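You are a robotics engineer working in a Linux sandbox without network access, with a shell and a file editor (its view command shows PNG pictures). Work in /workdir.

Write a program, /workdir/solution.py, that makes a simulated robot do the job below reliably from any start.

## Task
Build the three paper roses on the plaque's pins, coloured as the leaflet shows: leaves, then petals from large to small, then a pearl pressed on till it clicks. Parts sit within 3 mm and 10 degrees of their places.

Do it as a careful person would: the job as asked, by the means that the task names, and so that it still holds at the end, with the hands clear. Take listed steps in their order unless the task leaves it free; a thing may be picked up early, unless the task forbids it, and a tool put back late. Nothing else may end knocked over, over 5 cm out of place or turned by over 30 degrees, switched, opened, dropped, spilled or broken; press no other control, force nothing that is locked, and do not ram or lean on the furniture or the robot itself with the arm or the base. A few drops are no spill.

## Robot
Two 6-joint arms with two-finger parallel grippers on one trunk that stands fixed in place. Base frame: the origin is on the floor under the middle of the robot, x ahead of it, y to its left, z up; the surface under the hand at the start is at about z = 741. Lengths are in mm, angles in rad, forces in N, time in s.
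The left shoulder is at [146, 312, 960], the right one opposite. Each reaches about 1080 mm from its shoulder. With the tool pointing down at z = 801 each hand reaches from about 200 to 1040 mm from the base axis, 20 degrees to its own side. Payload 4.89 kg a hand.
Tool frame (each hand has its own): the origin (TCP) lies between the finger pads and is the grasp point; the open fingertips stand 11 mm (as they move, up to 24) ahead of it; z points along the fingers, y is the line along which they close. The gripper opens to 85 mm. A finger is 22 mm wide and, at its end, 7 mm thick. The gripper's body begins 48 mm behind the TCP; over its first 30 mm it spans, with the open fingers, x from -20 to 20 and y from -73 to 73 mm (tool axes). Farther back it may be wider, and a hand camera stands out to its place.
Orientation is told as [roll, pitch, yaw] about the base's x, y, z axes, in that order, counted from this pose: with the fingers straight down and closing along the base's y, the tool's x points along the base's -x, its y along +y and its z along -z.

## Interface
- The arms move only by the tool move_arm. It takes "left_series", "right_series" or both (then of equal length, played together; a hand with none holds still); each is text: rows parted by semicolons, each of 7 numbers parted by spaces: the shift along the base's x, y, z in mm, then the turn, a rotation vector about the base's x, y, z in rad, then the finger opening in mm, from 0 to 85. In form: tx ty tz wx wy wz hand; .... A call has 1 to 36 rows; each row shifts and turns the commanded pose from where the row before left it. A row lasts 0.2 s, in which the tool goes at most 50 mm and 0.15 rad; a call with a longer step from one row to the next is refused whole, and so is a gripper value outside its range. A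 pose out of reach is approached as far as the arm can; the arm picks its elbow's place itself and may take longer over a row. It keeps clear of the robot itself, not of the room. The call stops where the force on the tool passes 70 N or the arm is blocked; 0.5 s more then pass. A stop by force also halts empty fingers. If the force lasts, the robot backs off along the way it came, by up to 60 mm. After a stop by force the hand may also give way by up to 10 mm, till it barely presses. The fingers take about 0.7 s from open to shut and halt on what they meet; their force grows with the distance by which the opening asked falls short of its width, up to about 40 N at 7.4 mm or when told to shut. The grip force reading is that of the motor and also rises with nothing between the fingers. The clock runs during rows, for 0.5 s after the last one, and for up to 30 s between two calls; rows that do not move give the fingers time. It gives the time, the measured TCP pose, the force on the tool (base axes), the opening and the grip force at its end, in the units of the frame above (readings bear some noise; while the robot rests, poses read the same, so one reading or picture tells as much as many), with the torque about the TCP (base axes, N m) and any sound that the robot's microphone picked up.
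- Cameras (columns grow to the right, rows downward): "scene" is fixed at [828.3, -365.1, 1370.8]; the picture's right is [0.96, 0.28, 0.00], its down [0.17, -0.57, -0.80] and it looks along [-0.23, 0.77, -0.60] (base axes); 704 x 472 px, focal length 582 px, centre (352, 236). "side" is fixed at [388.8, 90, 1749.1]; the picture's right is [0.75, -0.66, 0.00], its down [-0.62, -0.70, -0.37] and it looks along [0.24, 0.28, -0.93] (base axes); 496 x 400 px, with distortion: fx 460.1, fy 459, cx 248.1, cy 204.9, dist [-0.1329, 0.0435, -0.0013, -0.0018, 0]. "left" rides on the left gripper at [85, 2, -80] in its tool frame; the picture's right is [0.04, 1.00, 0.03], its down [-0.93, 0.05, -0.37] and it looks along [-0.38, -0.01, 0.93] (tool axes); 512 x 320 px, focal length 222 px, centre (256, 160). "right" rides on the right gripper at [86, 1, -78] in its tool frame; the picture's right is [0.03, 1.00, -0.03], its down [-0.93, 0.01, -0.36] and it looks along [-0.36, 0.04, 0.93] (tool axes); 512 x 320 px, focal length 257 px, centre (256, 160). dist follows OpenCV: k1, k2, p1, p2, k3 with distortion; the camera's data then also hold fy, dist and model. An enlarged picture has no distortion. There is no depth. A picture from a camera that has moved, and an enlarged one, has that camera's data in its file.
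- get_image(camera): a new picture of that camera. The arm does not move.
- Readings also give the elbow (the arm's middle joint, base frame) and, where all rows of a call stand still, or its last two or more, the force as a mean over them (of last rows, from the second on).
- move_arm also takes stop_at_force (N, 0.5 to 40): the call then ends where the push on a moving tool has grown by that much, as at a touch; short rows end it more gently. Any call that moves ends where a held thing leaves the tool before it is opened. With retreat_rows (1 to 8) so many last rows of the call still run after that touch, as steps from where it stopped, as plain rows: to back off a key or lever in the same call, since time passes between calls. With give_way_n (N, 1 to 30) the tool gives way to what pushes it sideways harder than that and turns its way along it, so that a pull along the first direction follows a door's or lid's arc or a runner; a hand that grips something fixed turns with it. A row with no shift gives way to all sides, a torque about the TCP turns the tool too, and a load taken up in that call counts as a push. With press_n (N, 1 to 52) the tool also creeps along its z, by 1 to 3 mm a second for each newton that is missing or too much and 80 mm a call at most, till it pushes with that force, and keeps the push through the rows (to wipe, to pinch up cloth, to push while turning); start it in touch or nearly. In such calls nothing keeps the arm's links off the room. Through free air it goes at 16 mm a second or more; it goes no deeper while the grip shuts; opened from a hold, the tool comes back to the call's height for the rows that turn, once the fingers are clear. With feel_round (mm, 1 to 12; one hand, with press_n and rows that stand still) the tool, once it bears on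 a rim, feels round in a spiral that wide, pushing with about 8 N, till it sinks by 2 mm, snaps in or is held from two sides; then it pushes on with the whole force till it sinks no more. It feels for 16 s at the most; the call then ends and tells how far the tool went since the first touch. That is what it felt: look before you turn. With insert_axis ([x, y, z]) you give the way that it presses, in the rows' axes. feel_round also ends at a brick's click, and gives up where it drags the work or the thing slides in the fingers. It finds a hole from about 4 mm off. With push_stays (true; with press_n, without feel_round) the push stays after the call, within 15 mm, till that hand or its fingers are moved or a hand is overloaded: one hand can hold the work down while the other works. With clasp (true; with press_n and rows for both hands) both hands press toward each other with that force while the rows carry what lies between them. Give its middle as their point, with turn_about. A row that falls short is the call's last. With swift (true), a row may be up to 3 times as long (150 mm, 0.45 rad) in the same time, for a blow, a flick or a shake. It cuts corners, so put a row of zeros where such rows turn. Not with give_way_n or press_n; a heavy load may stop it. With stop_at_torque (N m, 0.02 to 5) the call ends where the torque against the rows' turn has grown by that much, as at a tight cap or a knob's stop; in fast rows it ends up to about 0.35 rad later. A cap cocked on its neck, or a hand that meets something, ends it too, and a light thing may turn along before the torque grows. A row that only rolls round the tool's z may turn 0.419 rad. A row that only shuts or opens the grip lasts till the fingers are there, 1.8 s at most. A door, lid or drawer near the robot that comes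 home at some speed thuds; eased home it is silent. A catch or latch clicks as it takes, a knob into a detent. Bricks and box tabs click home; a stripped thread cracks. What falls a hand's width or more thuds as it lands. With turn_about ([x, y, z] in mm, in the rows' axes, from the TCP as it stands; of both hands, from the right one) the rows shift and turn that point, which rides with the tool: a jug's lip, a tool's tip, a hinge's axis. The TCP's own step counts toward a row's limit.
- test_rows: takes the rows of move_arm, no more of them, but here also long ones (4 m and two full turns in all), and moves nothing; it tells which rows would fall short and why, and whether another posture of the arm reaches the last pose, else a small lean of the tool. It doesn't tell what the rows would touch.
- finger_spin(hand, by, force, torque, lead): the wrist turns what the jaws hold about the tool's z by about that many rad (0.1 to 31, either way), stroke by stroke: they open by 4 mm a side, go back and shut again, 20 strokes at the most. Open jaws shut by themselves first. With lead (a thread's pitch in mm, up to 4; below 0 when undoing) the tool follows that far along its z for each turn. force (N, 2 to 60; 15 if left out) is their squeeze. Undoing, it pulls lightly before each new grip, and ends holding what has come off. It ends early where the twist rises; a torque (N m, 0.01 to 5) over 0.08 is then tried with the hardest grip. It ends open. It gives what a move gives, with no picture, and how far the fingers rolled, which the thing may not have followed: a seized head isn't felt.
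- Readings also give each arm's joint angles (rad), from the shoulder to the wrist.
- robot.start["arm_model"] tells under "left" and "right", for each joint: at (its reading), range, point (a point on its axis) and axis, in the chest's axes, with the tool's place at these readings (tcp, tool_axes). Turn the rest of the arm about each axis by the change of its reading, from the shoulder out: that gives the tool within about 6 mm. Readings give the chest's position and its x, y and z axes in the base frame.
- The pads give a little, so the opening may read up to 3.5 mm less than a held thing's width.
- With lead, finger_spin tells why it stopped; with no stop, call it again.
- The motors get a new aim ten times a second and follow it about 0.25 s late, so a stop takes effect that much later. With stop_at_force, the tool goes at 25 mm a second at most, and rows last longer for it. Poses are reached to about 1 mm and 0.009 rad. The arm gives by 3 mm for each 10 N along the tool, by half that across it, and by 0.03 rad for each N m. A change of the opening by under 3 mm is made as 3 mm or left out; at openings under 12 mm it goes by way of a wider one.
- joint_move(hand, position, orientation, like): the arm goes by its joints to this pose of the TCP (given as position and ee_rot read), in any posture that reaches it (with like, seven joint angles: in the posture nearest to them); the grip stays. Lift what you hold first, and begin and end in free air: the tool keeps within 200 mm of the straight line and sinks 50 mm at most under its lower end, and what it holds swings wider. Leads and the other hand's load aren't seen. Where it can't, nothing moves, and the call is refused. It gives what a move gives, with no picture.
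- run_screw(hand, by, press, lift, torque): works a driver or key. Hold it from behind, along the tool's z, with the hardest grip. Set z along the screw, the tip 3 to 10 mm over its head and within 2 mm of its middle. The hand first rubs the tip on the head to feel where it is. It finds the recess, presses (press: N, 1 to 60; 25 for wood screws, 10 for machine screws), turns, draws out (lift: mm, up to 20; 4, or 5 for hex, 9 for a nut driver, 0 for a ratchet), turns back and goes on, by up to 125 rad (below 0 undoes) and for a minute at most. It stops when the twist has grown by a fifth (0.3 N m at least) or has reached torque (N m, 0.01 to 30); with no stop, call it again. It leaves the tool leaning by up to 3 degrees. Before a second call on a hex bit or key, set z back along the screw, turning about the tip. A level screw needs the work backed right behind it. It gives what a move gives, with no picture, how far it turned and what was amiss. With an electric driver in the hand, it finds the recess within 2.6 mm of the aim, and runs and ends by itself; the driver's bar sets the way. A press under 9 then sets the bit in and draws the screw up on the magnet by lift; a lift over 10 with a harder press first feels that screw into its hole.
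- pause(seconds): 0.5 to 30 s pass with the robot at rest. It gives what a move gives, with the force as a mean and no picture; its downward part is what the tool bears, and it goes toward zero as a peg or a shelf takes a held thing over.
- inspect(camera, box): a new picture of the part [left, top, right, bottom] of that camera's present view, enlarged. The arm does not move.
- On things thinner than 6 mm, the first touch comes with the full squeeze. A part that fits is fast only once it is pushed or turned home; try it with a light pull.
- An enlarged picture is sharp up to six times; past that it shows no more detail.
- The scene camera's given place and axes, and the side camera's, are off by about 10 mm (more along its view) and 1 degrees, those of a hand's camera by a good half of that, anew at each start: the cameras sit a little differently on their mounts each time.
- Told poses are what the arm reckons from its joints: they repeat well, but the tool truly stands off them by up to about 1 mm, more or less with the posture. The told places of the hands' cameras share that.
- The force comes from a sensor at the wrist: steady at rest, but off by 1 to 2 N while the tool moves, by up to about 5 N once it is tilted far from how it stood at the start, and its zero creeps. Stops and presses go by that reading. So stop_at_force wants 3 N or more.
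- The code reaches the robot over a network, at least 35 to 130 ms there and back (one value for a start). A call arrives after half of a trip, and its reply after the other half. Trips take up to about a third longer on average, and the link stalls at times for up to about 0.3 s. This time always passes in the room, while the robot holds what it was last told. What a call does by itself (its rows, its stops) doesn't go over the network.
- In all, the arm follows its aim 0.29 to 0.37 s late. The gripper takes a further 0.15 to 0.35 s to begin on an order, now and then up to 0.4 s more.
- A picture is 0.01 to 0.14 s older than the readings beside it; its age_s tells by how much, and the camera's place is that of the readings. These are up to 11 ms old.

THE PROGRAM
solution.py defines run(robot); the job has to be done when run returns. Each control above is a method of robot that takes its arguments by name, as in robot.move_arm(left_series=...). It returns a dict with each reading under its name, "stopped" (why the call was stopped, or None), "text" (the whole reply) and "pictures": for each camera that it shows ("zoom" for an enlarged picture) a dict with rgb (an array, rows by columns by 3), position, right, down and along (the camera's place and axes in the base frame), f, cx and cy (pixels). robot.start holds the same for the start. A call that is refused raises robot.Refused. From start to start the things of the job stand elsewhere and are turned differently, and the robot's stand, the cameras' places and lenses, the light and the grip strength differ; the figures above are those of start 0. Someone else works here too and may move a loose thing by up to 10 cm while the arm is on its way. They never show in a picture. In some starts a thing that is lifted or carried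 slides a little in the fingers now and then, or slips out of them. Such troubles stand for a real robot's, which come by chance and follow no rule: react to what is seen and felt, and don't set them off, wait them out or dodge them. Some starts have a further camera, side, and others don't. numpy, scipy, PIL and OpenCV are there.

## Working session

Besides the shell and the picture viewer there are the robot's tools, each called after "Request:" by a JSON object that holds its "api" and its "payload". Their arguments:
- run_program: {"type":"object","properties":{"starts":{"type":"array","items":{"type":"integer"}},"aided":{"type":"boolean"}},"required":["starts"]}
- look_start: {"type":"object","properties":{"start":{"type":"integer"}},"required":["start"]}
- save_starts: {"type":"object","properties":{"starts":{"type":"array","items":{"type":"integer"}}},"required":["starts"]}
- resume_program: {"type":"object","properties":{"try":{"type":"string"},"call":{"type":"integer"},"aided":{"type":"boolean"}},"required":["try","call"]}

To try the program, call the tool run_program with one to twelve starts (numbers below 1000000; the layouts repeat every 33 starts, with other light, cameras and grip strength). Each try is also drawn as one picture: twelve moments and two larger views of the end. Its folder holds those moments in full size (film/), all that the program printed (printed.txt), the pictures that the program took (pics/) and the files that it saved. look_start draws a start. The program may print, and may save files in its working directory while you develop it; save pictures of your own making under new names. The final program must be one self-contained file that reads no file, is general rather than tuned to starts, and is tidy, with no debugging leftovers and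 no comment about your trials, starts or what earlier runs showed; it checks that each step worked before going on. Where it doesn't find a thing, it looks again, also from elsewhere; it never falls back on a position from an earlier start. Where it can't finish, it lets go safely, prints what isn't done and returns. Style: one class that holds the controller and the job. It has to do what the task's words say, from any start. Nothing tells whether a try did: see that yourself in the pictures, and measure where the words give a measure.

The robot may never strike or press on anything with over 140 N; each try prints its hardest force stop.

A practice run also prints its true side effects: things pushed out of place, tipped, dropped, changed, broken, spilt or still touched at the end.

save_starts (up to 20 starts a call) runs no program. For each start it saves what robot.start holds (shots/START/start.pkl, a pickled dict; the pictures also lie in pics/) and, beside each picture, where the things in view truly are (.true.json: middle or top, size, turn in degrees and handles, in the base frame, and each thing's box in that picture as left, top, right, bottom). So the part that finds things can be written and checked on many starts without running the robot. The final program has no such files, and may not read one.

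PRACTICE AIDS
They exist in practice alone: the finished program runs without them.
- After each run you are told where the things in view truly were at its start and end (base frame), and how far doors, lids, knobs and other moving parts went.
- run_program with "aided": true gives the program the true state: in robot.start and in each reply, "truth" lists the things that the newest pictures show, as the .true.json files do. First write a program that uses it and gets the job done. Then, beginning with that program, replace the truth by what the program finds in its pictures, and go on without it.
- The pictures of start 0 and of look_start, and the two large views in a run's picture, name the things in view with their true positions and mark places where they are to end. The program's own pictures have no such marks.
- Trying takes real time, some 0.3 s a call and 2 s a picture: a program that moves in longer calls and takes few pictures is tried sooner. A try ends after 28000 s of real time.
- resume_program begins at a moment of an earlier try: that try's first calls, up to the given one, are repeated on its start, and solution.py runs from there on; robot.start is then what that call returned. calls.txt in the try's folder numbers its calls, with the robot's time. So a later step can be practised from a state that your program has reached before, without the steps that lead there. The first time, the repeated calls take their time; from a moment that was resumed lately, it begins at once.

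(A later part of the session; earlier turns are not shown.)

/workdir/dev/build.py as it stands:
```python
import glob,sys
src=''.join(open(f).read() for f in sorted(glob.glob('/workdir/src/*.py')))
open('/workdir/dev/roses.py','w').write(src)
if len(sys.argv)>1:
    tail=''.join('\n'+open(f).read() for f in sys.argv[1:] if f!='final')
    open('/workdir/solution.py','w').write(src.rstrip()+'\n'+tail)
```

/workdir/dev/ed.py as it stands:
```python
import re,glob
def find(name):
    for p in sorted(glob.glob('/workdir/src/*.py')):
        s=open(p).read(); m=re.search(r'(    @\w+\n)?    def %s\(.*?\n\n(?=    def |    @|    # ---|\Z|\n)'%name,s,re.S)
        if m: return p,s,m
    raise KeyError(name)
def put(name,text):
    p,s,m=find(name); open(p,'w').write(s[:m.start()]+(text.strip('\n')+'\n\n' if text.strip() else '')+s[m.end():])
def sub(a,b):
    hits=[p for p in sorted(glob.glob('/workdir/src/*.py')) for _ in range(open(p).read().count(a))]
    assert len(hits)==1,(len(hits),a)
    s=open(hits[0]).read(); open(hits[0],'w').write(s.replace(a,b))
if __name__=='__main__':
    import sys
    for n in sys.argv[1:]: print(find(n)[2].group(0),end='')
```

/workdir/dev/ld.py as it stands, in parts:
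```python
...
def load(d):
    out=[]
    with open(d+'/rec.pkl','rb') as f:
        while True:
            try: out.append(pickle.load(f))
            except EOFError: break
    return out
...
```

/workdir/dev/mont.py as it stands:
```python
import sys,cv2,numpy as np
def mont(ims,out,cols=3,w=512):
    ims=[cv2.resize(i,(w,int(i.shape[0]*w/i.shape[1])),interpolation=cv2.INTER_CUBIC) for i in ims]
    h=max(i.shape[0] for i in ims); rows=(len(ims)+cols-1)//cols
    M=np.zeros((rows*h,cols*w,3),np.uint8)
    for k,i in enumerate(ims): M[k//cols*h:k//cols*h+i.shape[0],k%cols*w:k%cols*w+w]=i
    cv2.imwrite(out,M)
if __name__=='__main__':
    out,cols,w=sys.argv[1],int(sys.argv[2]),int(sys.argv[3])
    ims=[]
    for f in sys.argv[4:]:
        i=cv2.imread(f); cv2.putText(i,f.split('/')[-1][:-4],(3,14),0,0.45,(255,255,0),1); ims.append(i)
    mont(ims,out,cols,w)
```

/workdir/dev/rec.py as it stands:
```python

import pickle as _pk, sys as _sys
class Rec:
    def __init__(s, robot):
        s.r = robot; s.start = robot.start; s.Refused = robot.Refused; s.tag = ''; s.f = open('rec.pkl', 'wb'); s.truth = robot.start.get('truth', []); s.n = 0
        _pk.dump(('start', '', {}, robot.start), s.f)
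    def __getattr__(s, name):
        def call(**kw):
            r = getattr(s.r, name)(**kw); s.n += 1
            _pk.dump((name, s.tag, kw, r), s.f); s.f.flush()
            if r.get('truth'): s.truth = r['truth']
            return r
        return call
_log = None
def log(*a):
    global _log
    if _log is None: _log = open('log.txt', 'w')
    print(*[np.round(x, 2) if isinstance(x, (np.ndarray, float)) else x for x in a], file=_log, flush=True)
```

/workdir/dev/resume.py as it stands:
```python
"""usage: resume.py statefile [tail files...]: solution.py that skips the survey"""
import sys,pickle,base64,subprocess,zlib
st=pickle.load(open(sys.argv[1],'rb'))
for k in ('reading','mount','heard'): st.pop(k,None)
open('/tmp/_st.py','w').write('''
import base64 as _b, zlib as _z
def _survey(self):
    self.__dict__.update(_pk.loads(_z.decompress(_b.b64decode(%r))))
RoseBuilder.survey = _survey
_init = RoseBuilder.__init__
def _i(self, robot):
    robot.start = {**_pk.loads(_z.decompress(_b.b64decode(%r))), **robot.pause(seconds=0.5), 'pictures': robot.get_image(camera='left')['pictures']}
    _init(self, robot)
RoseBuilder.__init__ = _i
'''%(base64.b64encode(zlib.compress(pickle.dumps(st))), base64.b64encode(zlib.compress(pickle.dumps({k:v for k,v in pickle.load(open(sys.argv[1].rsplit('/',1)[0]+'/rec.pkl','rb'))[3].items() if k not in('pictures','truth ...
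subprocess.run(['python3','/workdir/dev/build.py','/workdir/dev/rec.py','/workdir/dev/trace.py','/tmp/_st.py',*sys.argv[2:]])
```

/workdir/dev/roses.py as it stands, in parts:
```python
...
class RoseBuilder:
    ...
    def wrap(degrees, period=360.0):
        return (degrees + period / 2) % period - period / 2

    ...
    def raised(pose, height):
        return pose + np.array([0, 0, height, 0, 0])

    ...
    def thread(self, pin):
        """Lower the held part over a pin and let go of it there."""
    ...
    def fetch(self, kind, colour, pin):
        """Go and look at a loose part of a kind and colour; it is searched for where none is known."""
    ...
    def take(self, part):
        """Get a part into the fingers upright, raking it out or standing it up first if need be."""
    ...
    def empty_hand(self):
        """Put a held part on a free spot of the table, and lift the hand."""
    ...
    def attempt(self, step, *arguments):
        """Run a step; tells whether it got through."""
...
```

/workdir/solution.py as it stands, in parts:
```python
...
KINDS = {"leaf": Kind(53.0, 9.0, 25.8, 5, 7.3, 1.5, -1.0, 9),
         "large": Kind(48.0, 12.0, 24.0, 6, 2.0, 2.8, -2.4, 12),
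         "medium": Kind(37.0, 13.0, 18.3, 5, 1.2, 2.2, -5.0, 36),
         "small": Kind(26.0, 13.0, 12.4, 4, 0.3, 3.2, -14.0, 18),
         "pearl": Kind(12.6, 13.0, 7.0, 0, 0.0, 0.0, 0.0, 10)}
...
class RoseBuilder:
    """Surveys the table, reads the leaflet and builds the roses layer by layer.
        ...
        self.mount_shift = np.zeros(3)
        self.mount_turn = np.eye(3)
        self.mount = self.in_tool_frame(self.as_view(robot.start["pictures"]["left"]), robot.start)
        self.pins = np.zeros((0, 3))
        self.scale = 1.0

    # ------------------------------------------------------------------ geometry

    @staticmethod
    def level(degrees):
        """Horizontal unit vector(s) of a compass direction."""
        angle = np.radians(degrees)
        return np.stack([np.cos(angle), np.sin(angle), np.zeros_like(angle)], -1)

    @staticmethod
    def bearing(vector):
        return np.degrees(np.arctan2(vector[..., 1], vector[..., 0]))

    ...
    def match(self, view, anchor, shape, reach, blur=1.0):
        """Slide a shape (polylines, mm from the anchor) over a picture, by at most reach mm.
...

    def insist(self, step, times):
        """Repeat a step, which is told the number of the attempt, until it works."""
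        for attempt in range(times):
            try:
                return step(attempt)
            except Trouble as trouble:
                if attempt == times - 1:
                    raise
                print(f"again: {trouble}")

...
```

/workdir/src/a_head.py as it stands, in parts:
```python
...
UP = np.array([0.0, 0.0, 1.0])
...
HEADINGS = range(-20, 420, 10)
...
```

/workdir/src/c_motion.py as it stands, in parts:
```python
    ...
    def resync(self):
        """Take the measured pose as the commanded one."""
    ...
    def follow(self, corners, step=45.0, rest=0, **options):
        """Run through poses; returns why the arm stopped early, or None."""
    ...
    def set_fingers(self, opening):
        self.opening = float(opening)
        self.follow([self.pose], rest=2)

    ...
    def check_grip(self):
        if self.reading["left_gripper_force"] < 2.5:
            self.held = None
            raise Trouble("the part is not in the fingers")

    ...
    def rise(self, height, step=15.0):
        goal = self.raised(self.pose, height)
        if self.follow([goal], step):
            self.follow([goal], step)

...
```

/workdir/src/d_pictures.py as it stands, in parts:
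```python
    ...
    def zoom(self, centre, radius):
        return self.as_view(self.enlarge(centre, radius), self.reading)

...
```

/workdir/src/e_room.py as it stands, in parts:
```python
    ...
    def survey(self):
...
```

```bash
cd /workdir && python3 - <<'EOF'
import sys,re; sys.path.insert(0,'dev')
from ed import *
sub('    def insist(self, step, times):','    @staticmethod\n    def insist(step, times):')
EOF
python3 dev/build.py final && python3 -c "import solution" && md5sum solution.py
```

```text
ec9ef0f219037782af5c85562d4d691d  solution.py
```

Request:
{"api": "run_program", "payload": {"starts": [10237,24518,31907,47112,58363,66041,79454,83120,91775,104689,215530,377201]}}

```text
start 10237: the program ran to its end; ended at 845 s after 593 calls; force stops 0; side effects: none; picture: runs/036_start10237/film.png
truly, at the start (base frame, mm): leaf ring middle [956.0, 123.0, 744.0], turned -152.0 degrees; leaf ring middle [596.0, 202.0, 744.0], turned 122.0 degrees; leaf ring middle [663.0, 244.0, 744.0], turned 7.0 degrees; large petal cup middle [613.0, 344.0, 745.0], turned -6.0 degrees; large petal cup middle [601.0, 513.0, 745.0], turned -139.0 degrees; large petal cup middle [646.0, 565.0, 745.0], turned 136.0 degrees; medium petal cup middle [903.0, 209.0, 746.0], turned -96.0 degrees; medium petal cup middle [923.0, 276.0, 746.0], turned -171.0 degrees; medium petal cup middle [655.0, 653.0, 746.0], turned 60.0 degrees; small petal cup middle [886.0, 457.0, 746.0], turned -42.0 degrees; small petal cup middle [722.0, 187.0, 746.0], turned -178.0 degrees; small petal cup middle [911.0, 656.0, 746.0], turned -100.0 degrees; pearl stud middle [837.0, 590.0, 745.0], turned 90.0 degrees; pearl stud middle [852.0, 425.0, 745.0],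 turned -6.0 degrees; pearl stud middle [940.0, 396.0, 745.0], turned 165.0 degrees; short shop wall middle [745.0, 35.0, 783.0], turned -42.0 degrees
truly, at the end (base frame, mm): leaf ring middle [760.0, 343.0, 755.0], turned -163.0 degrees; leaf ring middle [761.0, 416.0, 755.0], turned 125.0 degrees; leaf ring middle [762.0, 488.0, 755.0], turned -15.0 degrees; large petal cup middle [762.0, 488.0, 762.0], turned 30.0 degrees; large petal cup middle [761.0, 416.0, 762.0], turned -149.0 degrees; large petal cup middle [761.0, 344.0, 762.0], turned 90.0 degrees; medium petal cup middle [761.0, 488.0, 768.0], turned -89.0 degrees; medium petal cup middle [761.0, 416.0, 768.0], turned -162.0 degrees; medium petal cup middle [760.0, 344.0, 768.0], turned 47.0 degrees; small petal cup middle [761.0, 488.0, 774.0], turned -5.0 degrees; small petal cup middle [761.0, 416.0, 774.0], turned -176.0 degrees; small petal cup middle [761.0, 344.0, 774.0], turned -95.0 degrees; pearl stud middle [760.0, 344.0, 783.0], turned 70.0 degrees; pearl stud middle [761.0, 488.0, 783.0], turned 89.0 degrees; pearl stud middle [761.0, 416.0, 783.0], turned 45.0 degrees; door plaque middle [751.0, 416.0, 760.0], turned -90.0 degrees
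all three roses are built

start 24518: the program ran to its end; ended at 897 s after 608 calls; force stops 0; side effects: none; picture: runs/036_start24518/film.png
truly, at the start (base frame, mm): leaf ring middle [787.0, 344.0, 743.0], turned 91.0 degrees; leaf ring middle [330.0, 512.0, 743.0], turned 149.0 degrees; leaf ring middle [695.0, 468.0, 743.0], turned -52.0 degrees; large petal cup middle [499.0, 354.0, 744.0], turned -100.0 degrees; large petal cup middle [551.0, 613.0, 744.0], turned -45.0 degrees; large petal cup middle [432.0, 464.0, 744.0], turned -128.0 degrees; medium petal cup middle [701.0, 550.0, 745.0], turned 126.0 degrees; medium petal cup middle [858.0, 333.0, 745.0], turned 19.0 degrees; medium petal cup middle [759.0, 259.0, 745.0], turned 40.0 degrees; small petal cup middle [709.0, 612.0, 745.0], turned -35.0 degrees; small petal cup middle [852.0, 496.0, 745.0], turned -113.0 degrees; small petal cup middle [437.0, 265.0, 745.0], turned -131.0 degrees; pearl stud middle [784.0, 581.0, 745.0], turned 50.0 degrees; pearl stud middle [724.0, 312.0, 745.0], turned 161.0 degrees; pearl stud middle [706.0, 107.0, 745.0], turned 179.0 degrees; short shop wall middle [697.0, 13.0, 785.0], turned -87.0 degrees
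truly, at the end (base frame, mm): leaf ring middle [613.0, 369.0, 755.0], turned 58.0 degrees; leaf ring middle [617.0, 293.0, 755.0], turned 130.0 degrees; leaf ring middle [608.0, 444.0, 755.0], turned -88.0 degrees; large petal cup middle [608.0, 444.0, 762.0], turned -86.0 degrees; large petal cup middle [613.0, 369.0, 762.0], turned -27.0 degrees; large petal cup middle [616.0, 293.0, 762.0], turned -148.0 degrees; medium petal cup middle [608.0, 444.0, 769.0], turned 138.0 degrees; medium petal cup middle [613.0, 368.0, 769.0], turned 58.0 degrees; medium petal cup middle [617.0, 293.0, 769.0], turned 55.0 degrees; small petal cup middle [608.0, 444.0, 775.0], turned 13.0 degrees; small petal cup middle [613.0, 369.0, 775.0], turned -170.0 degrees; small petal cup middle [618.0, 293.0, 775.0], turned -94.0 degrees; pearl stud middle [612.0, 368.0, 784.0], turned 58.0 degrees; pearl stud middle [608.0, 444.0, 784.0], turned -129.0 degrees; pearl stud middle [617.0, 293.0, 784.0], turned 92.0 degrees; door plaque middle [602.0, 368.0, 760.0], turned -87.0 degrees
trouble: the part is no longer where it was seen
all three roses are built

start 31907: the program ran to its end; ended at 849 s after 617 calls; force stops 0; side effects: none; picture: runs/036_start31907/film.png
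truly, at the start (base frame, mm): leaf ring middle [953.0, 432.0, 745.0], turned 151.0 degrees; leaf ring middle [841.0, 486.0, 745.0], turned 49.0 degrees; leaf ring middle [833.0, 37.0, 745.0], turned 74.0 degrees; large petal cup middle [1007.0, 389.0, 746.0], turned 48.0 degrees; large petal cup middle [937.0, 215.0, 746.0], turned 11.0 degrees; large petal cup middle [897.0, 370.0, 746.0], turned -103.0 degrees; medium petal cup middle [630.0, 404.0, 746.0], turned -30.0 degrees; medium petal cup middle [878.0, 288.0, 746.0], turned -16.0 degrees; medium petal cup middle [610.0, 310.0, 746.0], turned 23.0 degrees; small petal cup middle [819.0, 554.0, 747.0], turned -60.0 degrees; small petal cup middle [716.0, 529.0, 747.0], turned -109.0 degrees; small petal cup middle [770.0, 102.0, 747.0], turned -8.0 degrees; pearl stud middle [884.0, 109.0, 746.0], turned 81.0 degrees; pearl stud middle [868.0, 146.0, 746.0], turned -26.0 degrees; pearl stud middle [704.0, 122.0, 746.0], turned -134.0 degrees; street lamp middle [606.0, -91.0, 790.0], turned -109.0 degrees
truly, at the end (base frame, mm): leaf ring middle [796.0, 305.0, 756.0], turned -175.0 degrees; leaf ring middle [813.0, 373.0, 756.0], turned 53.0 degrees; leaf ring middle [780.0, 234.0, 756.0], turned 114.0 degrees; large petal cup middle [812.0, 374.0, 763.0], turned 83.0 degrees; large petal cup middle [796.0, 304.0, 763.0], turned 19.0 degrees; large petal cup middle [780.0, 235.0, 763.0], turned -162.0 degrees; medium petal cup middle [812.0, 374.0, 769.0], turned -34.0 degrees; medium petal cup middle [796.0, 305.0, 769.0], turned -28.0 degrees; medium petal cup middle [781.0, 235.0, 769.0], turned 43.0 degrees; small petal cup middle [813.0, 373.0, 775.0], turned -23.0 degrees; small petal cup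 middle [796.0, 305.0, 775.0], turned -100.0 degrees; small petal cup middle [780.0, 234.0, 775.0], turned 80.0 degrees; pearl stud middle [780.0, 234.0, 784.0], turned 95.0 degrees; pearl stud middle [812.0, 374.0, 784.0], turned 43.0 degrees; pearl stud middle [796.0, 304.0, 784.0], turned 72.0 degrees; door plaque middle [787.0, 306.0, 761.0], turned -103.0 degrees
all three roses are built

start 47112: the program ran to its end; ended at 900 s after 623 calls; force stops 0; side effects: none; picture: runs/036_start47112/film.png
truly, at the start (base frame, mm): leaf ring middle [731.0, 387.0, 744.0], turned 16.0 degrees; leaf ring middle [605.0, 330.0, 744.0], turned -89.0 degrees; leaf ring middle [901.0, 356.0, 744.0], turned 120.0 degrees; large petal cup middle [438.0, 99.0, 745.0], turned -66.0 degrees; large petal cup middle [703.0, 33.0, 745.0], turned -109.0 degrees; large petal cup middle [813.0, 53.0, 745.0], turned 175.0 degrees; medium petal cup middle [696.0, 442.0, 745.0], turned -27.0 degrees; medium petal cup middle [893.0, 67.0, 745.0], turned 157.0 degrees; medium petal cup middle [541.0, 209.0, 745.0], turned 109.0 degrees; small petal cup middle [818.0, 201.0, 746.0], turned 109.0 degrees; small petal cup middle [856.0, 281.0, 746.0], turned -51.0 degrees; small petal cup middle [568.0, 70.0, 746.0], turned 129.0 degrees; pearl stud middle [895.0, -14.0, 745.0], turned 134.0 degrees; pearl stud middle [751.0, 95.0, 745.0], turned -27.0 degrees; pearl stud middle [504.0, 161.0, 745.0], turned 76.0 degrees; short shop wall middle [684.0, -103.0, 785.0], turned -88.0 degrees
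truly, at the end (base frame, mm): leaf ring middle [711.0, 299.0, 755.0], turned 40.0 degrees; leaf ring middle [701.0, 226.0, 755.0], turned -99.0 degrees; leaf ring middle [689.0, 152.0, 755.0], turned 120.0 degrees; large petal cup middle [711.0, 299.0, 763.0], turned -40.0 degrees; large petal cup middle [700.0, 226.0, 763.0], turned -98.0 degrees; large petal cup middle [689.0, 153.0, 763.0], turned -159.0 degrees; medium petal cup middle [712.0, 299.0, 769.0], turned -25.0 degrees; medium petal cup middle [701.0, 226.0, 769.0], turned -169.0 degrees; medium petal cup middle [690.0, 153.0, 769.0], turned 117.0 degrees; small petal cup middle [712.0, 299.0, 775.0], turned 87.0 degrees; small petal cup middle [701.0, 226.0, 775.0], turned -89.0 degrees; small petal cup middle [690.0, 153.0, 775.0], turned 175.0 degrees; pearl stud middle [689.0, 153.0, 784.0], turned 43.0 degrees; pearl stud middle [712.0, 299.0, 784.0], turned -66.0 degrees; pearl stud middle [700.0, 226.0, 784.0], turned 70.0 degrees; door plaque middle [691.0, 227.0, 760.0], turned -99.0 degrees
all three roses are built

start 58363: the program ran to its end; ended at 887 s after 600 calls; force stops 0; side effects: none; picture: runs/036_start58363/film.png
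truly, at the start (base frame, mm): leaf ring middle [956.0, 360.0, 740.0], turned -8.0 degrees; leaf ring middle [918.0, -119.0, 740.0], turned 67.0 degrees; leaf ring middle [578.0, 0.0, 740.0], turned 13.0 degrees; large petal cup middle [800.0, 323.0, 742.0], turned 66.0 degrees; large petal cup middle [947.0, 270.0, 742.0], turned -179.0 degrees; large petal cup middle [669.0, 132.0, 742.0], turned 98.0 degrees; medium petal cup middle [654.0, 20.0, 742.0], turned 32.0 degrees; medium petal cup middle [959.0, -37.0, 742.0], turned 50.0 degrees; medium petal cup middle [791.0, -92.0, 742.0], turned 129.0 degrees; small petal cup middle [872.0, 327.0, 742.0], turned -106.0 degrees; small petal cup middle [568.0, 71.0, 742.0], turned -57.0 degrees; small petal cup middle [875.0, 61.0, 742.0], turned 84.0 degrees; pearl stud middle [979.0, 134.0, 742.0], turned 128.0 degrees; pearl stud middle [1042.0, 223.0, 742.0], turned -115.0 degrees; pearl stud middle [920.0, 166.0, 742.0], turned -15.0 degrees; street lamp middle [697.0, -269.0, 783.0], turned -118.0 degrees
truly, at the end (base frame, mm): leaf ring middle [836.0, 220.0, 752.0], turned -32.0 degrees; leaf ring middle [803.0, 77.0, 752.0], turned 111.0 degrees; leaf ring middle [819.0, 148.0, 752.0], turned 42.0 degrees; large petal cup middle [836.0, 219.0, 759.0], turned 77.0 degrees; large petal cup middle [819.0, 148.0, 759.0], turned -163.0 degrees; large petal cup middle [802.0, 77.0, 759.0], turned 75.0 degrees; medium petal cup middle [835.0, 220.0, 765.0], turned 40.0 degrees; medium petal cup middle [819.0, 148.0, 765.0], turned 111.0 degrees; medium petal cup middle [802.0, 77.0, 765.0], turned -177.0 degrees; small petal cup middle [836.0, 219.0, 771.0], turned -99.0 degrees; small petal cup middle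 [819.0, 148.0, 771.0], turned -103.0 degrees; small petal cup middle [802.0, 78.0, 771.0], turned 165.0 degrees; pearl stud middle [819.0, 148.0, 780.0], turned 66.0 degrees; pearl stud middle [802.0, 77.0, 780.0], turned 80.0 degrees; pearl stud middle [836.0, 219.0, 780.0], turned 41.0 degrees; door plaque middle [809.0, 150.0, 757.0], turned -103.0 degrees
all three roses are built

start 66041: the program ran to its end; ended at 885 s after 632 calls; force stops 0; side effects: none; picture: runs/036_start66041/film.png
truly, at the start (base frame, mm): leaf ring middle [700.0, 481.0, 740.0], turned 176.0 degrees; leaf ring middle [559.0, 384.0, 740.0], turned 55.0 degrees; leaf ring middle [893.0, 143.0, 740.0], turned -61.0 degrees; large petal cup middle [707.0, 91.0, 742.0], turned 13.0 degrees; large petal cup middle [759.0, 271.0, 742.0], turned -138.0 degrees; large petal cup middle [830.0, 403.0, 742.0], turned 136.0 degrees; medium petal cup middle [454.0, 152.0, 742.0], turned -163.0 degrees; medium petal cup middle [548.0, 57.0, 742.0], turned 146.0 degrees; medium petal cup middle [547.0, 294.0, 742.0], turned 178.0 degrees; small petal cup middle [884.0, 298.0, 742.0], turned -23.0 degrees; small petal cup middle [908.0, 545.0, 742.0], turned -35.0 degrees; small petal cup middle [481.0, 533.0, 742.0], turned -113.0 degrees; pearl stud middle [719.0, 140.0, 742.0], turned 105.0 degrees; pearl stud middle [569.0, 516.0, 742.0], turned 26.0 degrees; pearl stud middle [832.0, 164.0, 742.0], turned -43.0 degrees; short shop wall middle [738.0, -86.0, 781.0], turned -35.0 degrees
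truly, at the end (base frame, mm): leaf ring middle [683.0, 305.0, 752.0], turned -156.0 degrees; leaf ring middle [681.0, 379.0, 752.0], turned 54.0 degrees; leaf ring middle [685.0, 233.0, 752.0], turned -88.0 degrees; large petal cup middle [682.0, 379.0, 759.0], turned 31.0 degrees; large petal cup middle [683.0, 306.0, 759.0], turned 152.0 degrees; large petal cup middle [685.0, 233.0, 759.0], turned 151.0 degrees; medium petal cup middle [681.0, 379.0, 765.0], turned -155.0 degrees; medium petal cup middle [683.0, 306.0, 765.0], turned -159.0 degrees; medium petal cup middle [684.0, 233.0, 765.0], turned -160.0 degrees; small petal cup middle [682.0, 379.0, 771.0], turned 4.0 degrees; small petal cup middle [684.0, 306.0, 771.0], turned -2.0 degrees; small petal cup middle [685.0, 233.0, 771.0], turned -93.0 degrees; pearl stud middle [683.0, 306.0, 780.0], turned 85.0 degrees; pearl stud middle [682.0, 379.0, 780.0], turned 78.0 degrees; pearl stud middle [685.0, 233.0, 780.0], turned 105.0 degrees; door plaque middle [674.0, 306.0, 757.0], turned -89.0 degrees
trouble: the part is no longer where it was seen
all three roses are built

start 79454: the program ran to its end; ended at 890 s after 594 calls; force stops 0; side effects: none; picture: runs/036_start79454/film.png
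truly, at the start (base frame, mm): leaf ring middle [940.0, 214.0, 736.0], turned -65.0 degrees; leaf ring middle [564.0, 174.0, 736.0], turned -170.0 degrees; leaf ring middle [734.0, 61.0, 736.0], turned 153.0 degrees; large petal cup middle [686.0, 421.0, 738.0], turned -23.0 degrees; large petal cup middle [965.0, 407.0, 738.0], turned -50.0 degrees; large petal cup middle [866.0, 139.0, 738.0], turned 111.0 degrees; medium petal cup middle [929.0, 135.0, 738.0], turned -158.0 degrees; medium petal cup middle [839.0, 436.0, 738.0], turned -62.0 degrees; medium petal cup middle [875.0, 363.0, 738.0], turned 1.0 degrees; small petal cup middle [635.0, 307.0, 738.0], turned -25.0 degrees; small petal cup middle [551.0, 296.0, 738.0], turned -102.0 degrees; small petal cup middle [837.0, 264.0, 738.0], turned -17.0 degrees; pearl stud middle [879.0, -38.0, 738.0], turned -70.0 degrees; pearl stud middle [621.0, 68.0, 738.0], turned 167.0 degrees; pearl stud middle [753.0, -3.0, 738.0], turned -177.0 degrees; street lamp middle [659.0, -169.0, 782.0], turned -113.0 degrees
truly, at the end (base frame, mm): leaf ring middle [747.0, 315.0, 748.0], turned -95.0 degrees; leaf ring middle [729.0, 175.0, 748.0], turned -173.0 degrees; leaf ring middle [737.0, 245.0, 748.0], turned -170.0 degrees; large petal cup middle [747.0, 316.0, 755.0], turned -37.0 degrees; large petal cup middle [738.0, 245.0, 755.0], turned -37.0 degrees; large petal cup middle [729.0, 174.0, 755.0], turned 142.0 degrees; medium petal cup middle [747.0, 316.0, 760.0], turned -97.0 degrees; medium petal cup middle [738.0, 245.0, 760.0], turned -97.0 degrees; medium petal cup middle [729.0, 174.0, 760.0], turned 46.0 degrees; small petal cup middle [747.0, 316.0, 766.0], turned -6.0 degrees; small petal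 cup middle [738.0, 245.0, 766.0], turned -99.0 degrees; small petal cup middle [729.0, 174.0, 766.0], turned -5.0 degrees; pearl stud middle [729.0, 174.0, 775.0], turned 40.0 degrees; pearl stud middle [747.0, 316.0, 775.0], turned 70.0 degrees; pearl stud middle [738.0, 245.0, 775.0], turned 84.0 degrees; door plaque middle [729.0, 246.0, 752.0], turned -97.0 degrees
all three roses are built

start 83120: the program ran to its end; ended at 874 s after 592 calls; force stops 0; side effects: none; picture: runs/036_start83120/film.png
truly, at the start (base frame, mm): leaf ring middle [887.0, 407.0, 743.0], turned -93.0 degrees; leaf ring middle [540.0, 241.0, 743.0], turned -69.0 degrees; leaf ring middle [828.0, 247.0, 743.0], turned -75.0 degrees; large petal cup middle [742.0, 428.0, 744.0], turned 10.0 degrees; large petal cup middle [911.0, 218.0, 744.0], turned 127.0 degrees; large petal cup middle [457.0, 74.0, 744.0], turned 30.0 degrees; medium petal cup middle [476.0, 485.0, 745.0], turned -62.0 degrees; medium petal cup middle [597.0, 339.0, 745.0], turned -59.0 degrees; medium petal cup middle [880.0, 44.0, 745.0], turned 47.0 degrees; small petal cup middle [795.0, 110.0, 745.0], turned 95.0 degrees; small petal cup middle [649.0, -17.0, 745.0], turned 161.0 degrees; small petal cup middle [849.0, 132.0, 745.0], turned -89.0 degrees; pearl stud middle [725.0, 38.0, 744.0], turned -117.0 degrees; pearl stud middle [813.0, 362.0, 744.0], turned -91.0 degrees; pearl stud middle [932.0, 470.0, 744.0], turned -109.0 degrees; short shop wall middle [647.0, -100.0, 781.0], turned -85.0 degrees
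truly, at the end (base frame, mm): leaf ring middle [688.0, 194.0, 755.0], turned -93.0 degrees; leaf ring middle [689.0, 269.0, 755.0], turned -88.0 degrees; leaf ring middle [688.0, 344.0, 755.0], turned -92.0 degrees; large petal cup middle [688.0, 343.0, 762.0], turned 31.0 degrees; large petal cup middle [688.0, 269.0, 762.0], turned 152.0 degrees; large petal cup middle [688.0, 195.0, 762.0], turned 29.0 degrees; medium petal cup middle [688.0, 344.0, 768.0], turned -89.0 degrees; medium petal cup middle [689.0, 269.0, 768.0], turned -14.0 degrees; medium petal cup middle [688.0, 195.0, 768.0], turned 54.0 degrees; small petal cup middle [688.0, 344.0, 774.0], turned 98.0 degrees; small petal cup middle [688.0, 269.0, 774.0], turned 95.0 degrees; small petal cup middle [688.0, 195.0, 774.0], turned -90.0 degrees; pearl stud middle [688.0, 269.0, 784.0], turned 70.0 degrees; pearl stud middle [688.0, 344.0, 784.0], turned 92.0 degrees; pearl stud middle [688.0, 194.0, 784.0], turned 46.0 degrees; door plaque middle [678.0, 269.0, 760.0], turned -90.0 degrees
all three roses are built

start 91775: the program ran to its end; ended at 817 s after 561 calls; force stops 0; side effects: none; picture: runs/036_start91775/film.png
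truly, at the start (base frame, mm): leaf ring middle [521.0, 94.0, 754.0], turned -95.0 degrees; leaf ring middle [819.0, 589.0, 754.0], turned 52.0 degrees; leaf ring middle [789.0, 175.0, 754.0], turned -93.0 degrees; large petal cup middle [778.0, 418.0, 755.0], turned -143.0 degrees; large petal cup middle [804.0, 42.0, 755.0], turned 75.0 degrees; large petal cup middle [519.0, 444.0, 755.0], turned 53.0 degrees; medium petal cup middle [793.0, 240.0, 755.0], turned -126.0 degrees; medium petal cup middle [537.0, 277.0, 755.0], turned -50.0 degrees; medium petal cup middle [454.0, 419.0, 755.0], turned -58.0 degrees; small petal cup middle [547.0, 212.0, 755.0], turned -86.0 degrees; small petal cup middle [909.0, 461.0, 755.0], turned -64.0 degrees; small petal cup middle [553.0, 371.0, 755.0], turned 67.0 degrees; pearl stud middle [611.0, 112.0, 755.0], turned 22.0 degrees; pearl stud middle [900.0, 393.0, 755.0], turned -29.0 degrees; pearl stud middle [683.0, 106.0, 755.0], turned -53.0 degrees; street lamp middle [674.0, -137.0, 794.0], turned -92.0 degrees
truly, at the end (base frame, mm): leaf ring middle [691.0, 248.0, 765.0], turned -91.0 degrees; leaf ring middle [689.0, 396.0, 765.0], turned 55.0 degrees; leaf ring middle [689.0, 322.0, 765.0], turned -87.0 degrees; large petal cup middle [689.0, 396.0, 772.0], turned -148.0 degrees; large petal cup middle [689.0, 322.0, 772.0], turned 30.0 degrees; large petal cup middle [691.0, 249.0, 772.0], turned 90.0 degrees; medium petal cup middle [688.0, 396.0, 779.0], turned -162.0 degrees; medium petal cup middle [689.0, 322.0, 779.0], turned -15.0 degrees; medium petal cup middle [691.0, 248.0, 779.0], turned -90.0 degrees; small petal cup middle [688.0, 396.0, 785.0], turned -87.0 degrees; small petal cup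 middle [689.0, 322.0, 785.0], turned -93.0 degrees; small petal cup middle [691.0, 249.0, 785.0], turned 100.0 degrees; pearl stud middle [691.0, 248.0, 794.0], turned 82.0 degrees; pearl stud middle [688.0, 395.0, 794.0], turned 74.0 degrees; pearl stud middle [689.0, 322.0, 794.0], turned 80.0 degrees; door plaque middle [680.0, 322.0, 770.0], turned -89.0 degrees
trouble: the part is no longer where it was seen
all three roses are built

start 104689: the program ran to its end; ended at 801 s after 579 calls; force stops 0; side effects: none; picture: runs/036_start104689/film.png
truly, at the start (base frame, mm): leaf ring middle [614.0, 613.0, 740.0], turned 58.0 degrees; leaf ring middle [939.0, 284.0, 740.0], turned -127.0 degrees; leaf ring middle [742.0, 189.0, 740.0], turned -103.0 degrees; large petal cup middle [834.0, 367.0, 741.0], turned -134.0 degrees; large petal cup middle [681.0, 118.0, 741.0], turned 105.0 degrees; large petal cup middle [843.0, 457.0, 741.0], turned -166.0 degrees; medium petal cup middle [925.0, 118.0, 741.0], turned -86.0 degrees; medium petal cup middle [609.0, 285.0, 741.0], turned 91.0 degrees; medium petal cup middle [696.0, 574.0, 741.0], turned 55.0 degrees; small petal cup middle [511.0, 334.0, 741.0], turned 53.0 degrees; small petal cup middle [854.0, 601.0, 741.0], turned -116.0 degrees; small petal cup middle [867.0, 192.0, 741.0], turned 179.0 degrees; pearl stud middle [856.0, 531.0, 741.0], turned 49.0 degrees; pearl stud middle [650.0, 441.0, 741.0], turned -48.0 degrees; pearl stud middle [918.0, 402.0, 741.0], turned 73.0 degrees; street lamp middle [689.0, -61.0, 785.0], turned -113.0 degrees
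truly, at the end (base frame, mm): leaf ring middle [764.0, 440.0, 751.0], turned 46.0 degrees; leaf ring middle [750.0, 299.0, 751.0], turned -96.0 degrees; leaf ring middle [757.0, 369.0, 751.0], turned -93.0 degrees; large petal cup middle [764.0, 439.0, 758.0], turned -96.0 degrees; large petal cup middle [757.0, 369.0, 758.0], turned 146.0 degrees; large petal cup middle [750.0, 299.0, 758.0], turned 145.0 degrees; medium petal cup middle [764.0, 439.0, 763.0], turned 50.0 degrees; medium petal cup middle [756.0, 369.0, 763.0], turned 123.0 degrees; medium petal cup middle [750.0, 299.0, 763.0], turned 49.0 degrees; small petal cup middle [764.0, 439.0, 769.0], turned 90.0 degrees; small petal cup middle [757.0, 369.0, 769.0], turned -90.0 degrees; small petal cup middle [750.0, 299.0, 769.0], turned 179.0 degrees; pearl stud middle [750.0, 299.0, 778.0], turned 60.0 degrees; pearl stud middle [764.0, 439.0, 778.0], turned 84.0 degrees; pearl stud middle [757.0, 369.0, 778.0], turned 70.0 degrees; door plaque middle [748.0, 370.0, 755.0], turned -96.0 degrees
trouble: the part is not in the fingers
all three roses are built

start 215530: the program ran to its end; ended at 918 s after 632 calls; force stops 0; side effects: none; picture: runs/036_start215530/film.png
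truly, at the start (base frame, mm): leaf ring middle [956.0, 123.0, 744.0], turned -152.0 degrees; leaf ring middle [596.0, 202.0, 744.0], turned 122.0 degrees; leaf ring middle [663.0, 244.0, 744.0], turned 7.0 degrees; large petal cup middle [613.0, 344.0, 745.0], turned -6.0 degrees; large petal cup middle [601.0, 513.0, 745.0], turned -139.0 degrees; large petal cup middle [646.0, 565.0, 745.0], turned 136.0 degrees; medium petal cup middle [903.0, 209.0, 746.0], turned -96.0 degrees; medium petal cup middle [923.0, 276.0, 746.0], turned -171.0 degrees; medium petal cup middle [655.0, 653.0, 746.0], turned 60.0 degrees; small petal cup middle [886.0, 457.0, 746.0], turned -42.0 degrees; small petal cup middle [722.0, 187.0, 746.0], turned -178.0 degrees; small petal cup middle [911.0, 656.0, 746.0], turned -100.0 degrees; pearl stud middle [837.0, 590.0, 745.0], turned 90.0 degrees; pearl stud middle [852.0, 425.0, 745.0], turned -6.0 degrees; pearl stud middle [940.0, 396.0, 745.0], turned 165.0 degrees; short shop wall middle [745.0, 35.0, 783.0], turned -42.0 degrees
truly, at the end (base frame, mm): leaf ring middle [760.0, 343.0, 755.0], turned -171.0 degrees; leaf ring middle [760.0, 415.0, 755.0], turned 126.0 degrees; leaf ring middle [762.0, 488.0, 755.0], turned -17.0 degrees; large petal cup middle [761.0, 488.0, 762.0], turned -31.0 degrees; large petal cup middle [760.0, 416.0, 762.0], turned -151.0 degrees; large petal cup middle [761.0, 344.0, 762.0], turned 150.0 degrees; medium petal cup middle [761.0, 488.0, 768.0], turned -90.0 degrees; medium petal cup middle [761.0, 416.0, 768.0], turned -159.0 degrees; medium petal cup middle [760.0, 344.0, 768.0], turned 54.0 degrees; small petal cup middle [761.0, 487.0, 774.0], turned 3.0 degrees; small petal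 cup middle [761.0, 416.0, 774.0], turned 177.0 degrees; small petal cup middle [760.0, 344.0, 774.0], turned -95.0 degrees; pearl stud middle [760.0, 343.0, 783.0], turned 92.0 degrees; pearl stud middle [761.0, 487.0, 783.0], turned 97.0 degrees; pearl stud middle [761.0, 415.0, 783.0], turned 46.0 degrees; door plaque middle [751.0, 415.0, 760.0], turned -90.0 degrees
all three roses are built

start 377201: the program ran to its end; ended at 868 s after 604 calls; force stops 0; side effects: none; picture: runs/036_start377201/film.png
truly, at the start (base frame, mm): leaf ring middle [497.0, 343.0, 736.0], turned -49.0 degrees; leaf ring middle [521.0, 568.0, 736.0], turned -148.0 degrees; leaf ring middle [750.0, 241.0, 736.0], turned -1.0 degrees; large petal cup middle [757.0, 308.0, 738.0], turned -67.0 degrees; large petal cup middle [518.0, 162.0, 738.0], turned 46.0 degrees; large petal cup middle [723.0, 455.0, 738.0], turned 41.0 degrees; medium petal cup middle [767.0, 614.0, 738.0], turned 124.0 degrees; medium petal cup middle [853.0, 508.0, 738.0], turned -24.0 degrees; medium petal cup middle [708.0, 665.0, 738.0], turned -176.0 degrees; small petal cup middle [598.0, 212.0, 738.0], turned 141.0 degrees; small petal cup middle [818.0, 373.0, 738.0], turned 113.0 degrees; small petal cup middle [445.0, 449.0, 738.0], turned 140.0 degrees; pearl stud middle [824.0, 282.0, 738.0], turned 100.0 degrees; pearl stud middle [701.0, 593.0, 738.0], turned -2.0 degrees; pearl stud middle [795.0, 688.0, 738.0], turned -80.0 degrees; street lamp middle [615.0, 0.0, 782.0], turned -89.0 degrees
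truly, at the end (base frame, mm): leaf ring middle [647.0, 410.0, 748.0], turned -84.0 degrees; leaf ring middle [637.0, 481.0, 748.0], turned -153.0 degrees; leaf ring middle [656.0, 338.0, 748.0], turned -10.0 degrees; large petal cup middle [637.0, 482.0, 755.0], turned -21.0 degrees; large petal cup middle [646.0, 410.0, 755.0], turned 98.0 degrees; large petal cup middle [656.0, 338.0, 755.0], turned -21.0 degrees; medium petal cup middle [637.0, 483.0, 761.0], turned 135.0 degrees; medium petal cup middle [647.0, 410.0, 761.0], turned -8.0 degrees; medium petal cup middle [656.0, 338.0, 761.0], turned -152.0 degrees; small petal cup middle [637.0, 482.0, 767.0], turned -166.0 degrees; small petal cup middle [647.0, 410.0, 767.0], turned 103.0 degrees; small petal cup middle [657.0, 338.0, 767.0], turned 103.0 degrees; pearl stud middle [647.0, 410.0, 776.0], turned 70.0 degrees; pearl stud middle [637.0, 482.0, 776.0], turned 48.0 degrees; pearl stud middle [656.0, 338.0, 776.0], turned 50.0 degrees; door plaque middle [637.0, 409.0, 753.0], turned -82.0 degrees
all three roses are built
```

View /workdir/runs/036_start31907/film.png

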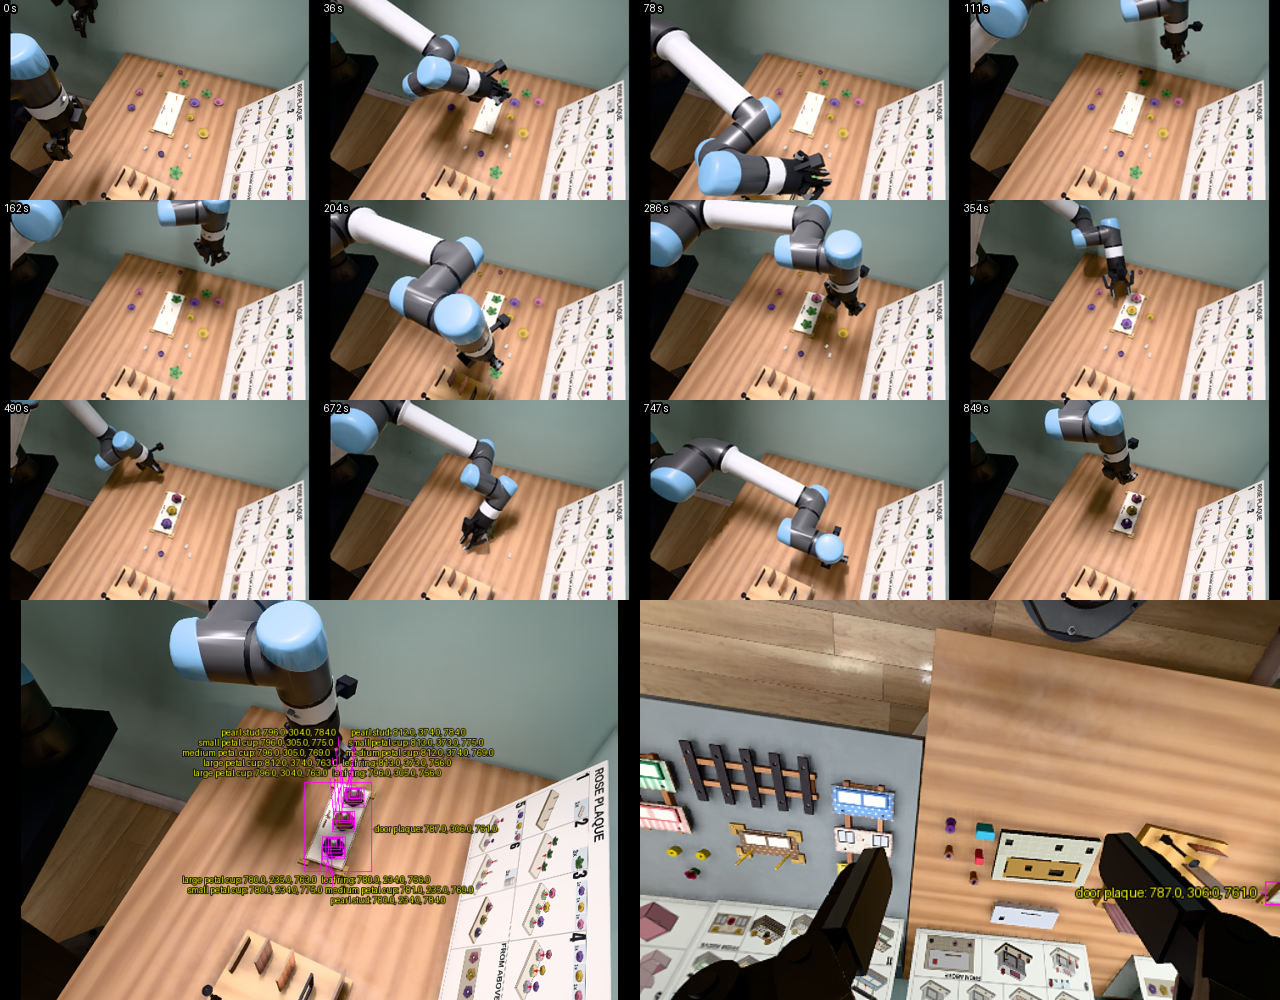

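```bash
cd /workdir && cp solution.py dev/final_v1.py && python3 dev/build.py && cat > dev/sp2.py <<'EOF'
import sys,re; sys.path.insert(0,'/workdir/dev')
from ld import *
w=RoseBuilder.wrap
for d in sorted(glob.glob('/workdir/runs/'+sys.argv[1])):
    st=pickle.load(open(d+'/state.pkl','rb')); o=[]
    for l in open(d+'/log.txt'):
        m=re.match(r'(\d+) pick \{(\w+) \w+ \[(.*?)\] (.*?)\} \S+ \[(.*?)\] -> None (\S+) (\S+)',l)
        if m and m[2]!='pearl': rel=w(float(m[5].split()[3])-float(m[4]),360/KINDS[m[2]].petals); op=m[6]
        m=re.match(r'(\d+) sight_held (\w+) .*? -> \[(.*?)\] TRUE .* yaw (\S+)',l)
        if m: k=m[2]; held=float(m[4])
        m=re.match(r'(\d+) lower \S+ 4 3 -> (\w+) err (\S+)',l)
        if m: low=m[2][0]+m[3]
        m=re.match(r'(\d+) seat_error \d (\d) .* TRUE (\w+) .* yaw (\S+)',l)
        if m and m[2]!='4' and k.startswith(m[3]):
            r=w(float(m[4])-held)
            if k=='small' or abs(r)>3: o.append('%s rel%4d %s %s rel.turn %3d'%(k,rel,op,low,r))
    print(d[-8:],' | '.join(o))
EOF
python3 dev/sp2.py '034_*'
```

```text
start132 leaf rel  13 13.5 F-0.03 rel.turn   4 | small rel   3 25.2 T3.84 rel.turn   3 | small rel -31 25.5 T3.93 rel.turn   6 | small rel   7 26.0 T4.20 rel.turn  -2
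start134 small rel -45 26.3 T4.12 rel.turn  -3 | small rel -33 26.0 T4.24 rel.turn   6 | small rel   7 26.3 T4.47 rel.turn   4
start135 small rel  25 26.9 T4.99 rel.turn   5 | small rel -13 26.4 T4.65 rel.turn   5 | small rel  25 27.2 T4.38 rel.turn  -2
start136 small rel  27 25.2 T3.13 rel.turn  -3 | small rel -37 24.4 T3.39 rel.turn   1 | small rel  -9 25.2 T3.57 rel.turn  -2
start153 small rel  43 26.4 T3.94 rel.turn  -3 | small rel  27 26.4 T4.18 rel.turn   3 | small rel  25 26.4 T4.66 rel.turn   4
start155 small rel  -9 25.2 T3.61 rel.turn   4 | small rel -11 25.7 T4.25 rel.turn  -2 | small rel  25 25.2 T4.09 rel.turn   8
start157 small rel -11 26.8 T4.27 rel.turn  -3 | small rel -33 26.0 T5.30 rel.turn   2 | small rel -11 26.8 T5.36 rel.turn  -3
start158 leaf rel  -4 14.0 F1.31 rel.turn -10 | small rel -33 25.9 T5.12 rel.turn   4 | small rel -11 26.5 T4.40 rel.turn   4 | small rel -29 26.5 T4.77 rel.turn   4
start159 small rel  43 26.4 T4.18 rel.turn  -2 | small rel -45 26.8 T3.92 rel.turn  -1 | small rel -11 26.8 T3.99 rel.turn  -3
start160 small rel  27 25.2 T4.29 rel.turn   4 | small rel -27 24.7 T3.35 rel.turn   5 | small rel   7 24.7 T4.09 rel.turn   4
start162 large rel -20 47.2 F0.82 rel.turn  -7 | small rel -37 25.6 T4.03 rel.turn  -2 | small rel  23 24.8 T4.48 rel.turn   8 | small rel  -9 25.2 T4.77 rel.turn  -4
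start163 small rel  27 25.6 T3.96 rel.turn   5 | small rel -31 25.9 T4.18 rel.turn  -3 | small rel  43 25.9 T4.12 rel.turn  -4
```

```bash
cd /workdir && grep "=====" runs/034_start155/log.txt | sed -n 9,13p; cat > dev/x_rel.py <<'EOF'
def run(robot):
    b = RoseBuilder(Rec(robot)); b.survey(); mode = [None]; out = {}
    def yaws(pin):
        b.zoom(b.pins[pin] - 10 * UP, 30)
        return np.array([min((t for t in b.robot.truth if t['name'].startswith(k)), key=lambda t: np.linalg.norm(t['centre'] - b.pins[pin]))['yaw'] for k in ('small', 'medium')])
    let_go = b.let_go; choose = b.choose_grip; sh = b.sight_held
    def cg(part, grip, headings=HEADINGS, dislike=0.0):
        return choose(part, grip, np.array(headings) + (9 if 'f' in out['m'] else 0), dislike)
    def sight(*a):
        r = sh(*a); out['y0'] = yaws(mode[0]); return r
    def lg(spare):
        if mode[0] is None: return let_go(spare)
        m = out['m']; out['held'] = b.held; out['pose'] = b.pose.copy()
        if 'r' in m: b.rise(1.5)
        out['y1'] = yaws(mode[0])
        if 's' in m: b.set_fingers(b.reading['left_opening'] + 1.0)
        let_go(spare); out['y2'] = yaws(mode[0])
    b.let_go = lg; b.choose_grip = cg; b.sight_held = sight
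    res = {}
    for i in range(40):
        pin = i % 3; m = out['m'] = ('-', 'r', 'rf', 'rs')[i % 4]
        try:
            mode[0] = None; b.tried = []
            b.take(b.fetch('small', b.colours[pin], pin)); mode[0] = pin
            b.thread(pin); mode[0] = None
            res.setdefault(m, []).append((*b.wrap(out['y1'] - out['y0']), *b.wrap(out['y2'] - out['y1']), b.wrap(out['y2'][0] - b.rose_turn, 90)))
            b.follow([b.raised(out['pose'], 1.5)], 8, rest=1); b.set_fingers(26 * b.scale - 3); b.rise(10, 2); b.rise(25); b.held = out['held']; b.check_grip()
            b.empty_hand()
        except Trouble as e:
            print(i, m, e); mode[0] = None; b.resync(); b.attempt(b.recover)
    for m in res: print(m, *[np.round(r).astype(int).tolist() for r in np.array(res[m]).T], sep='\n  ')
EOF
```

```text
===== 263 1 medium
===== 285 2 medium
===== 307 0 small
===== 332 1 small
===== 355 2 small
```

```bash
cd /workdir && python3 dev/resume.py runs/034_start155/state307.pkl dev/x_rel.py
```

```text
(no output)
```

Request:
{"api": "resume_program", "payload": {"try": "034_start155", "call": 307, "aided": true}}

```text
start 155: the program ran to its end; ended at 3559 s after 2464 calls; force stops 0; side effects: none; picture: runs/037_start155/film.png
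truly, at the start (base frame, mm): leaf ring middle [940.0, 214.0, 736.0], turned -65.0 degrees; leaf ring middle [564.0, 174.0, 736.0], turned -170.0 degrees; leaf ring middle [734.0, 61.0, 736.0], turned 153.0 degrees; large petal cup middle [686.0, 421.0, 738.0], turned -23.0 degrees; large petal cup middle [965.0, 407.0, 738.0], turned -50.0 degrees; large petal cup middle [866.0, 139.0, 738.0], turned 111.0 degrees; medium petal cup middle [929.0, 135.0, 738.0], turned -158.0 degrees; medium petal cup middle [839.0, 436.0, 738.0], turned -62.0 degrees; medium petal cup middle [875.0, 363.0, 738.0], turned 1.0 degrees; small petal cup middle [635.0, 307.0, 738.0], turned -25.0 degrees; small petal cup middle [551.0, 296.0, 738.0], turned -102.0 degrees; small petal cup middle [837.0, 264.0, 738.0], turned -17.0 degrees; pearl stud middle [879.0, -38.0, 738.0], turned -70.0 degrees; pearl stud middle [621.0, 68.0, 738.0], turned 167.0 degrees; pearl stud middle [753.0, -3.0, 738.0], turned -177.0 degrees; street lamp middle [659.0, -169.0, 782.0], turned -113.0 degrees
truly, at the end (base frame, mm): leaf ring middle [746.0, 316.0, 748.0], turned -94.0 degrees; leaf ring middle [728.0, 174.0, 748.0], turned -170.0 degrees; leaf ring middle [737.0, 245.0, 748.0], turned -169.0 degrees; large petal cup middle [746.0, 316.0, 755.0], turned -37.0 degrees; large petal cup middle [737.0, 245.0, 755.0], turned -37.0 degrees; large petal cup middle [728.0, 174.0, 755.0], turned 141.0 degrees; medium petal cup middle [747.0, 316.0, 760.0], turned -98.0 degrees; medium petal cup middle [737.0, 245.0, 760.0], turned -97.0 degrees; medium petal cup middle [728.0, 174.0, 760.0], turned 50.0 degrees; small petal cup middle [746.0, 316.0, 766.0], turned -8.0 degrees; small petal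 cup middle [737.0, 246.0, 766.0], turned -92.0 degrees; small petal cup middle [728.0, 175.0, 766.0], turned -5.0 degrees; pearl stud middle [879.0, -38.0, 738.0], turned -70.0 degrees; pearl stud middle [621.0, 68.0, 738.0], turned 167.0 degrees; pearl stud middle [753.0, -3.0, 738.0], turned -177.0 degrees; short shop wall middle [739.0, -100.0, 779.0], turned -113.0 degrees
6 rf the part is not in the fingers
9 r no pink small part is to be seen
10 rf the part is not in the fingers
12 - no pink small part is to be seen
13 r no yellow small part is to be seen
14 rf the part is not in the fingers
15 rs no pink small part is to be seen
16 - no yellow small part is to be seen
17 r no purple small part is to be seen
18 rf no pink small part is to be seen
19 rs no yellow small part is to be seen
20 - no purple small part is to be seen
21 r no pink small part is to be seen
22 rf no yellow small part is to be seen
23 rs no purple small part is to be seen
24 - no pink small part is to be seen
25 r no yellow small part is to be seen
26 rf no purple small part is to be seen
27 rs no pink small part is to be seen
28 - no yellow small part is to be seen
29 r no purple small part is to be seen
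30 rf no pink small part is to be seen
31 rs no yellow small part is to be seen
32 - no purple small part is to be seen
33 r no pink small part is to be seen
34 rf no yellow small part is to be seen
35 rs no purple small part is to be seen
36 - no pink small part is to be seen
37 r no yellow small part is to be seen
38 rf no purple small part is to be seen
39 rs no pink small part is to be seen
-
  [0, 0, 0]
  [0, 0, 0]
  [4, 3, -3]
  [0, 0, 0]
  [3, 6, 0]
r
  [0, 0]
  [1, 0]
  [3, -3]
  [0, 0]
  [3, -4]
rf
  [0, 0, -1, 1]
  [0, 0, 0, 0]
  [2, 1, 1, 0]
  [0, 0, 0, 0]
  [3, 4, 2, 1]
rs
  [1, 0, 1]
  [0, 0, 0]
  [4, -2, 4]
  [0, 0, 0]
  [8, 4, 5]
```

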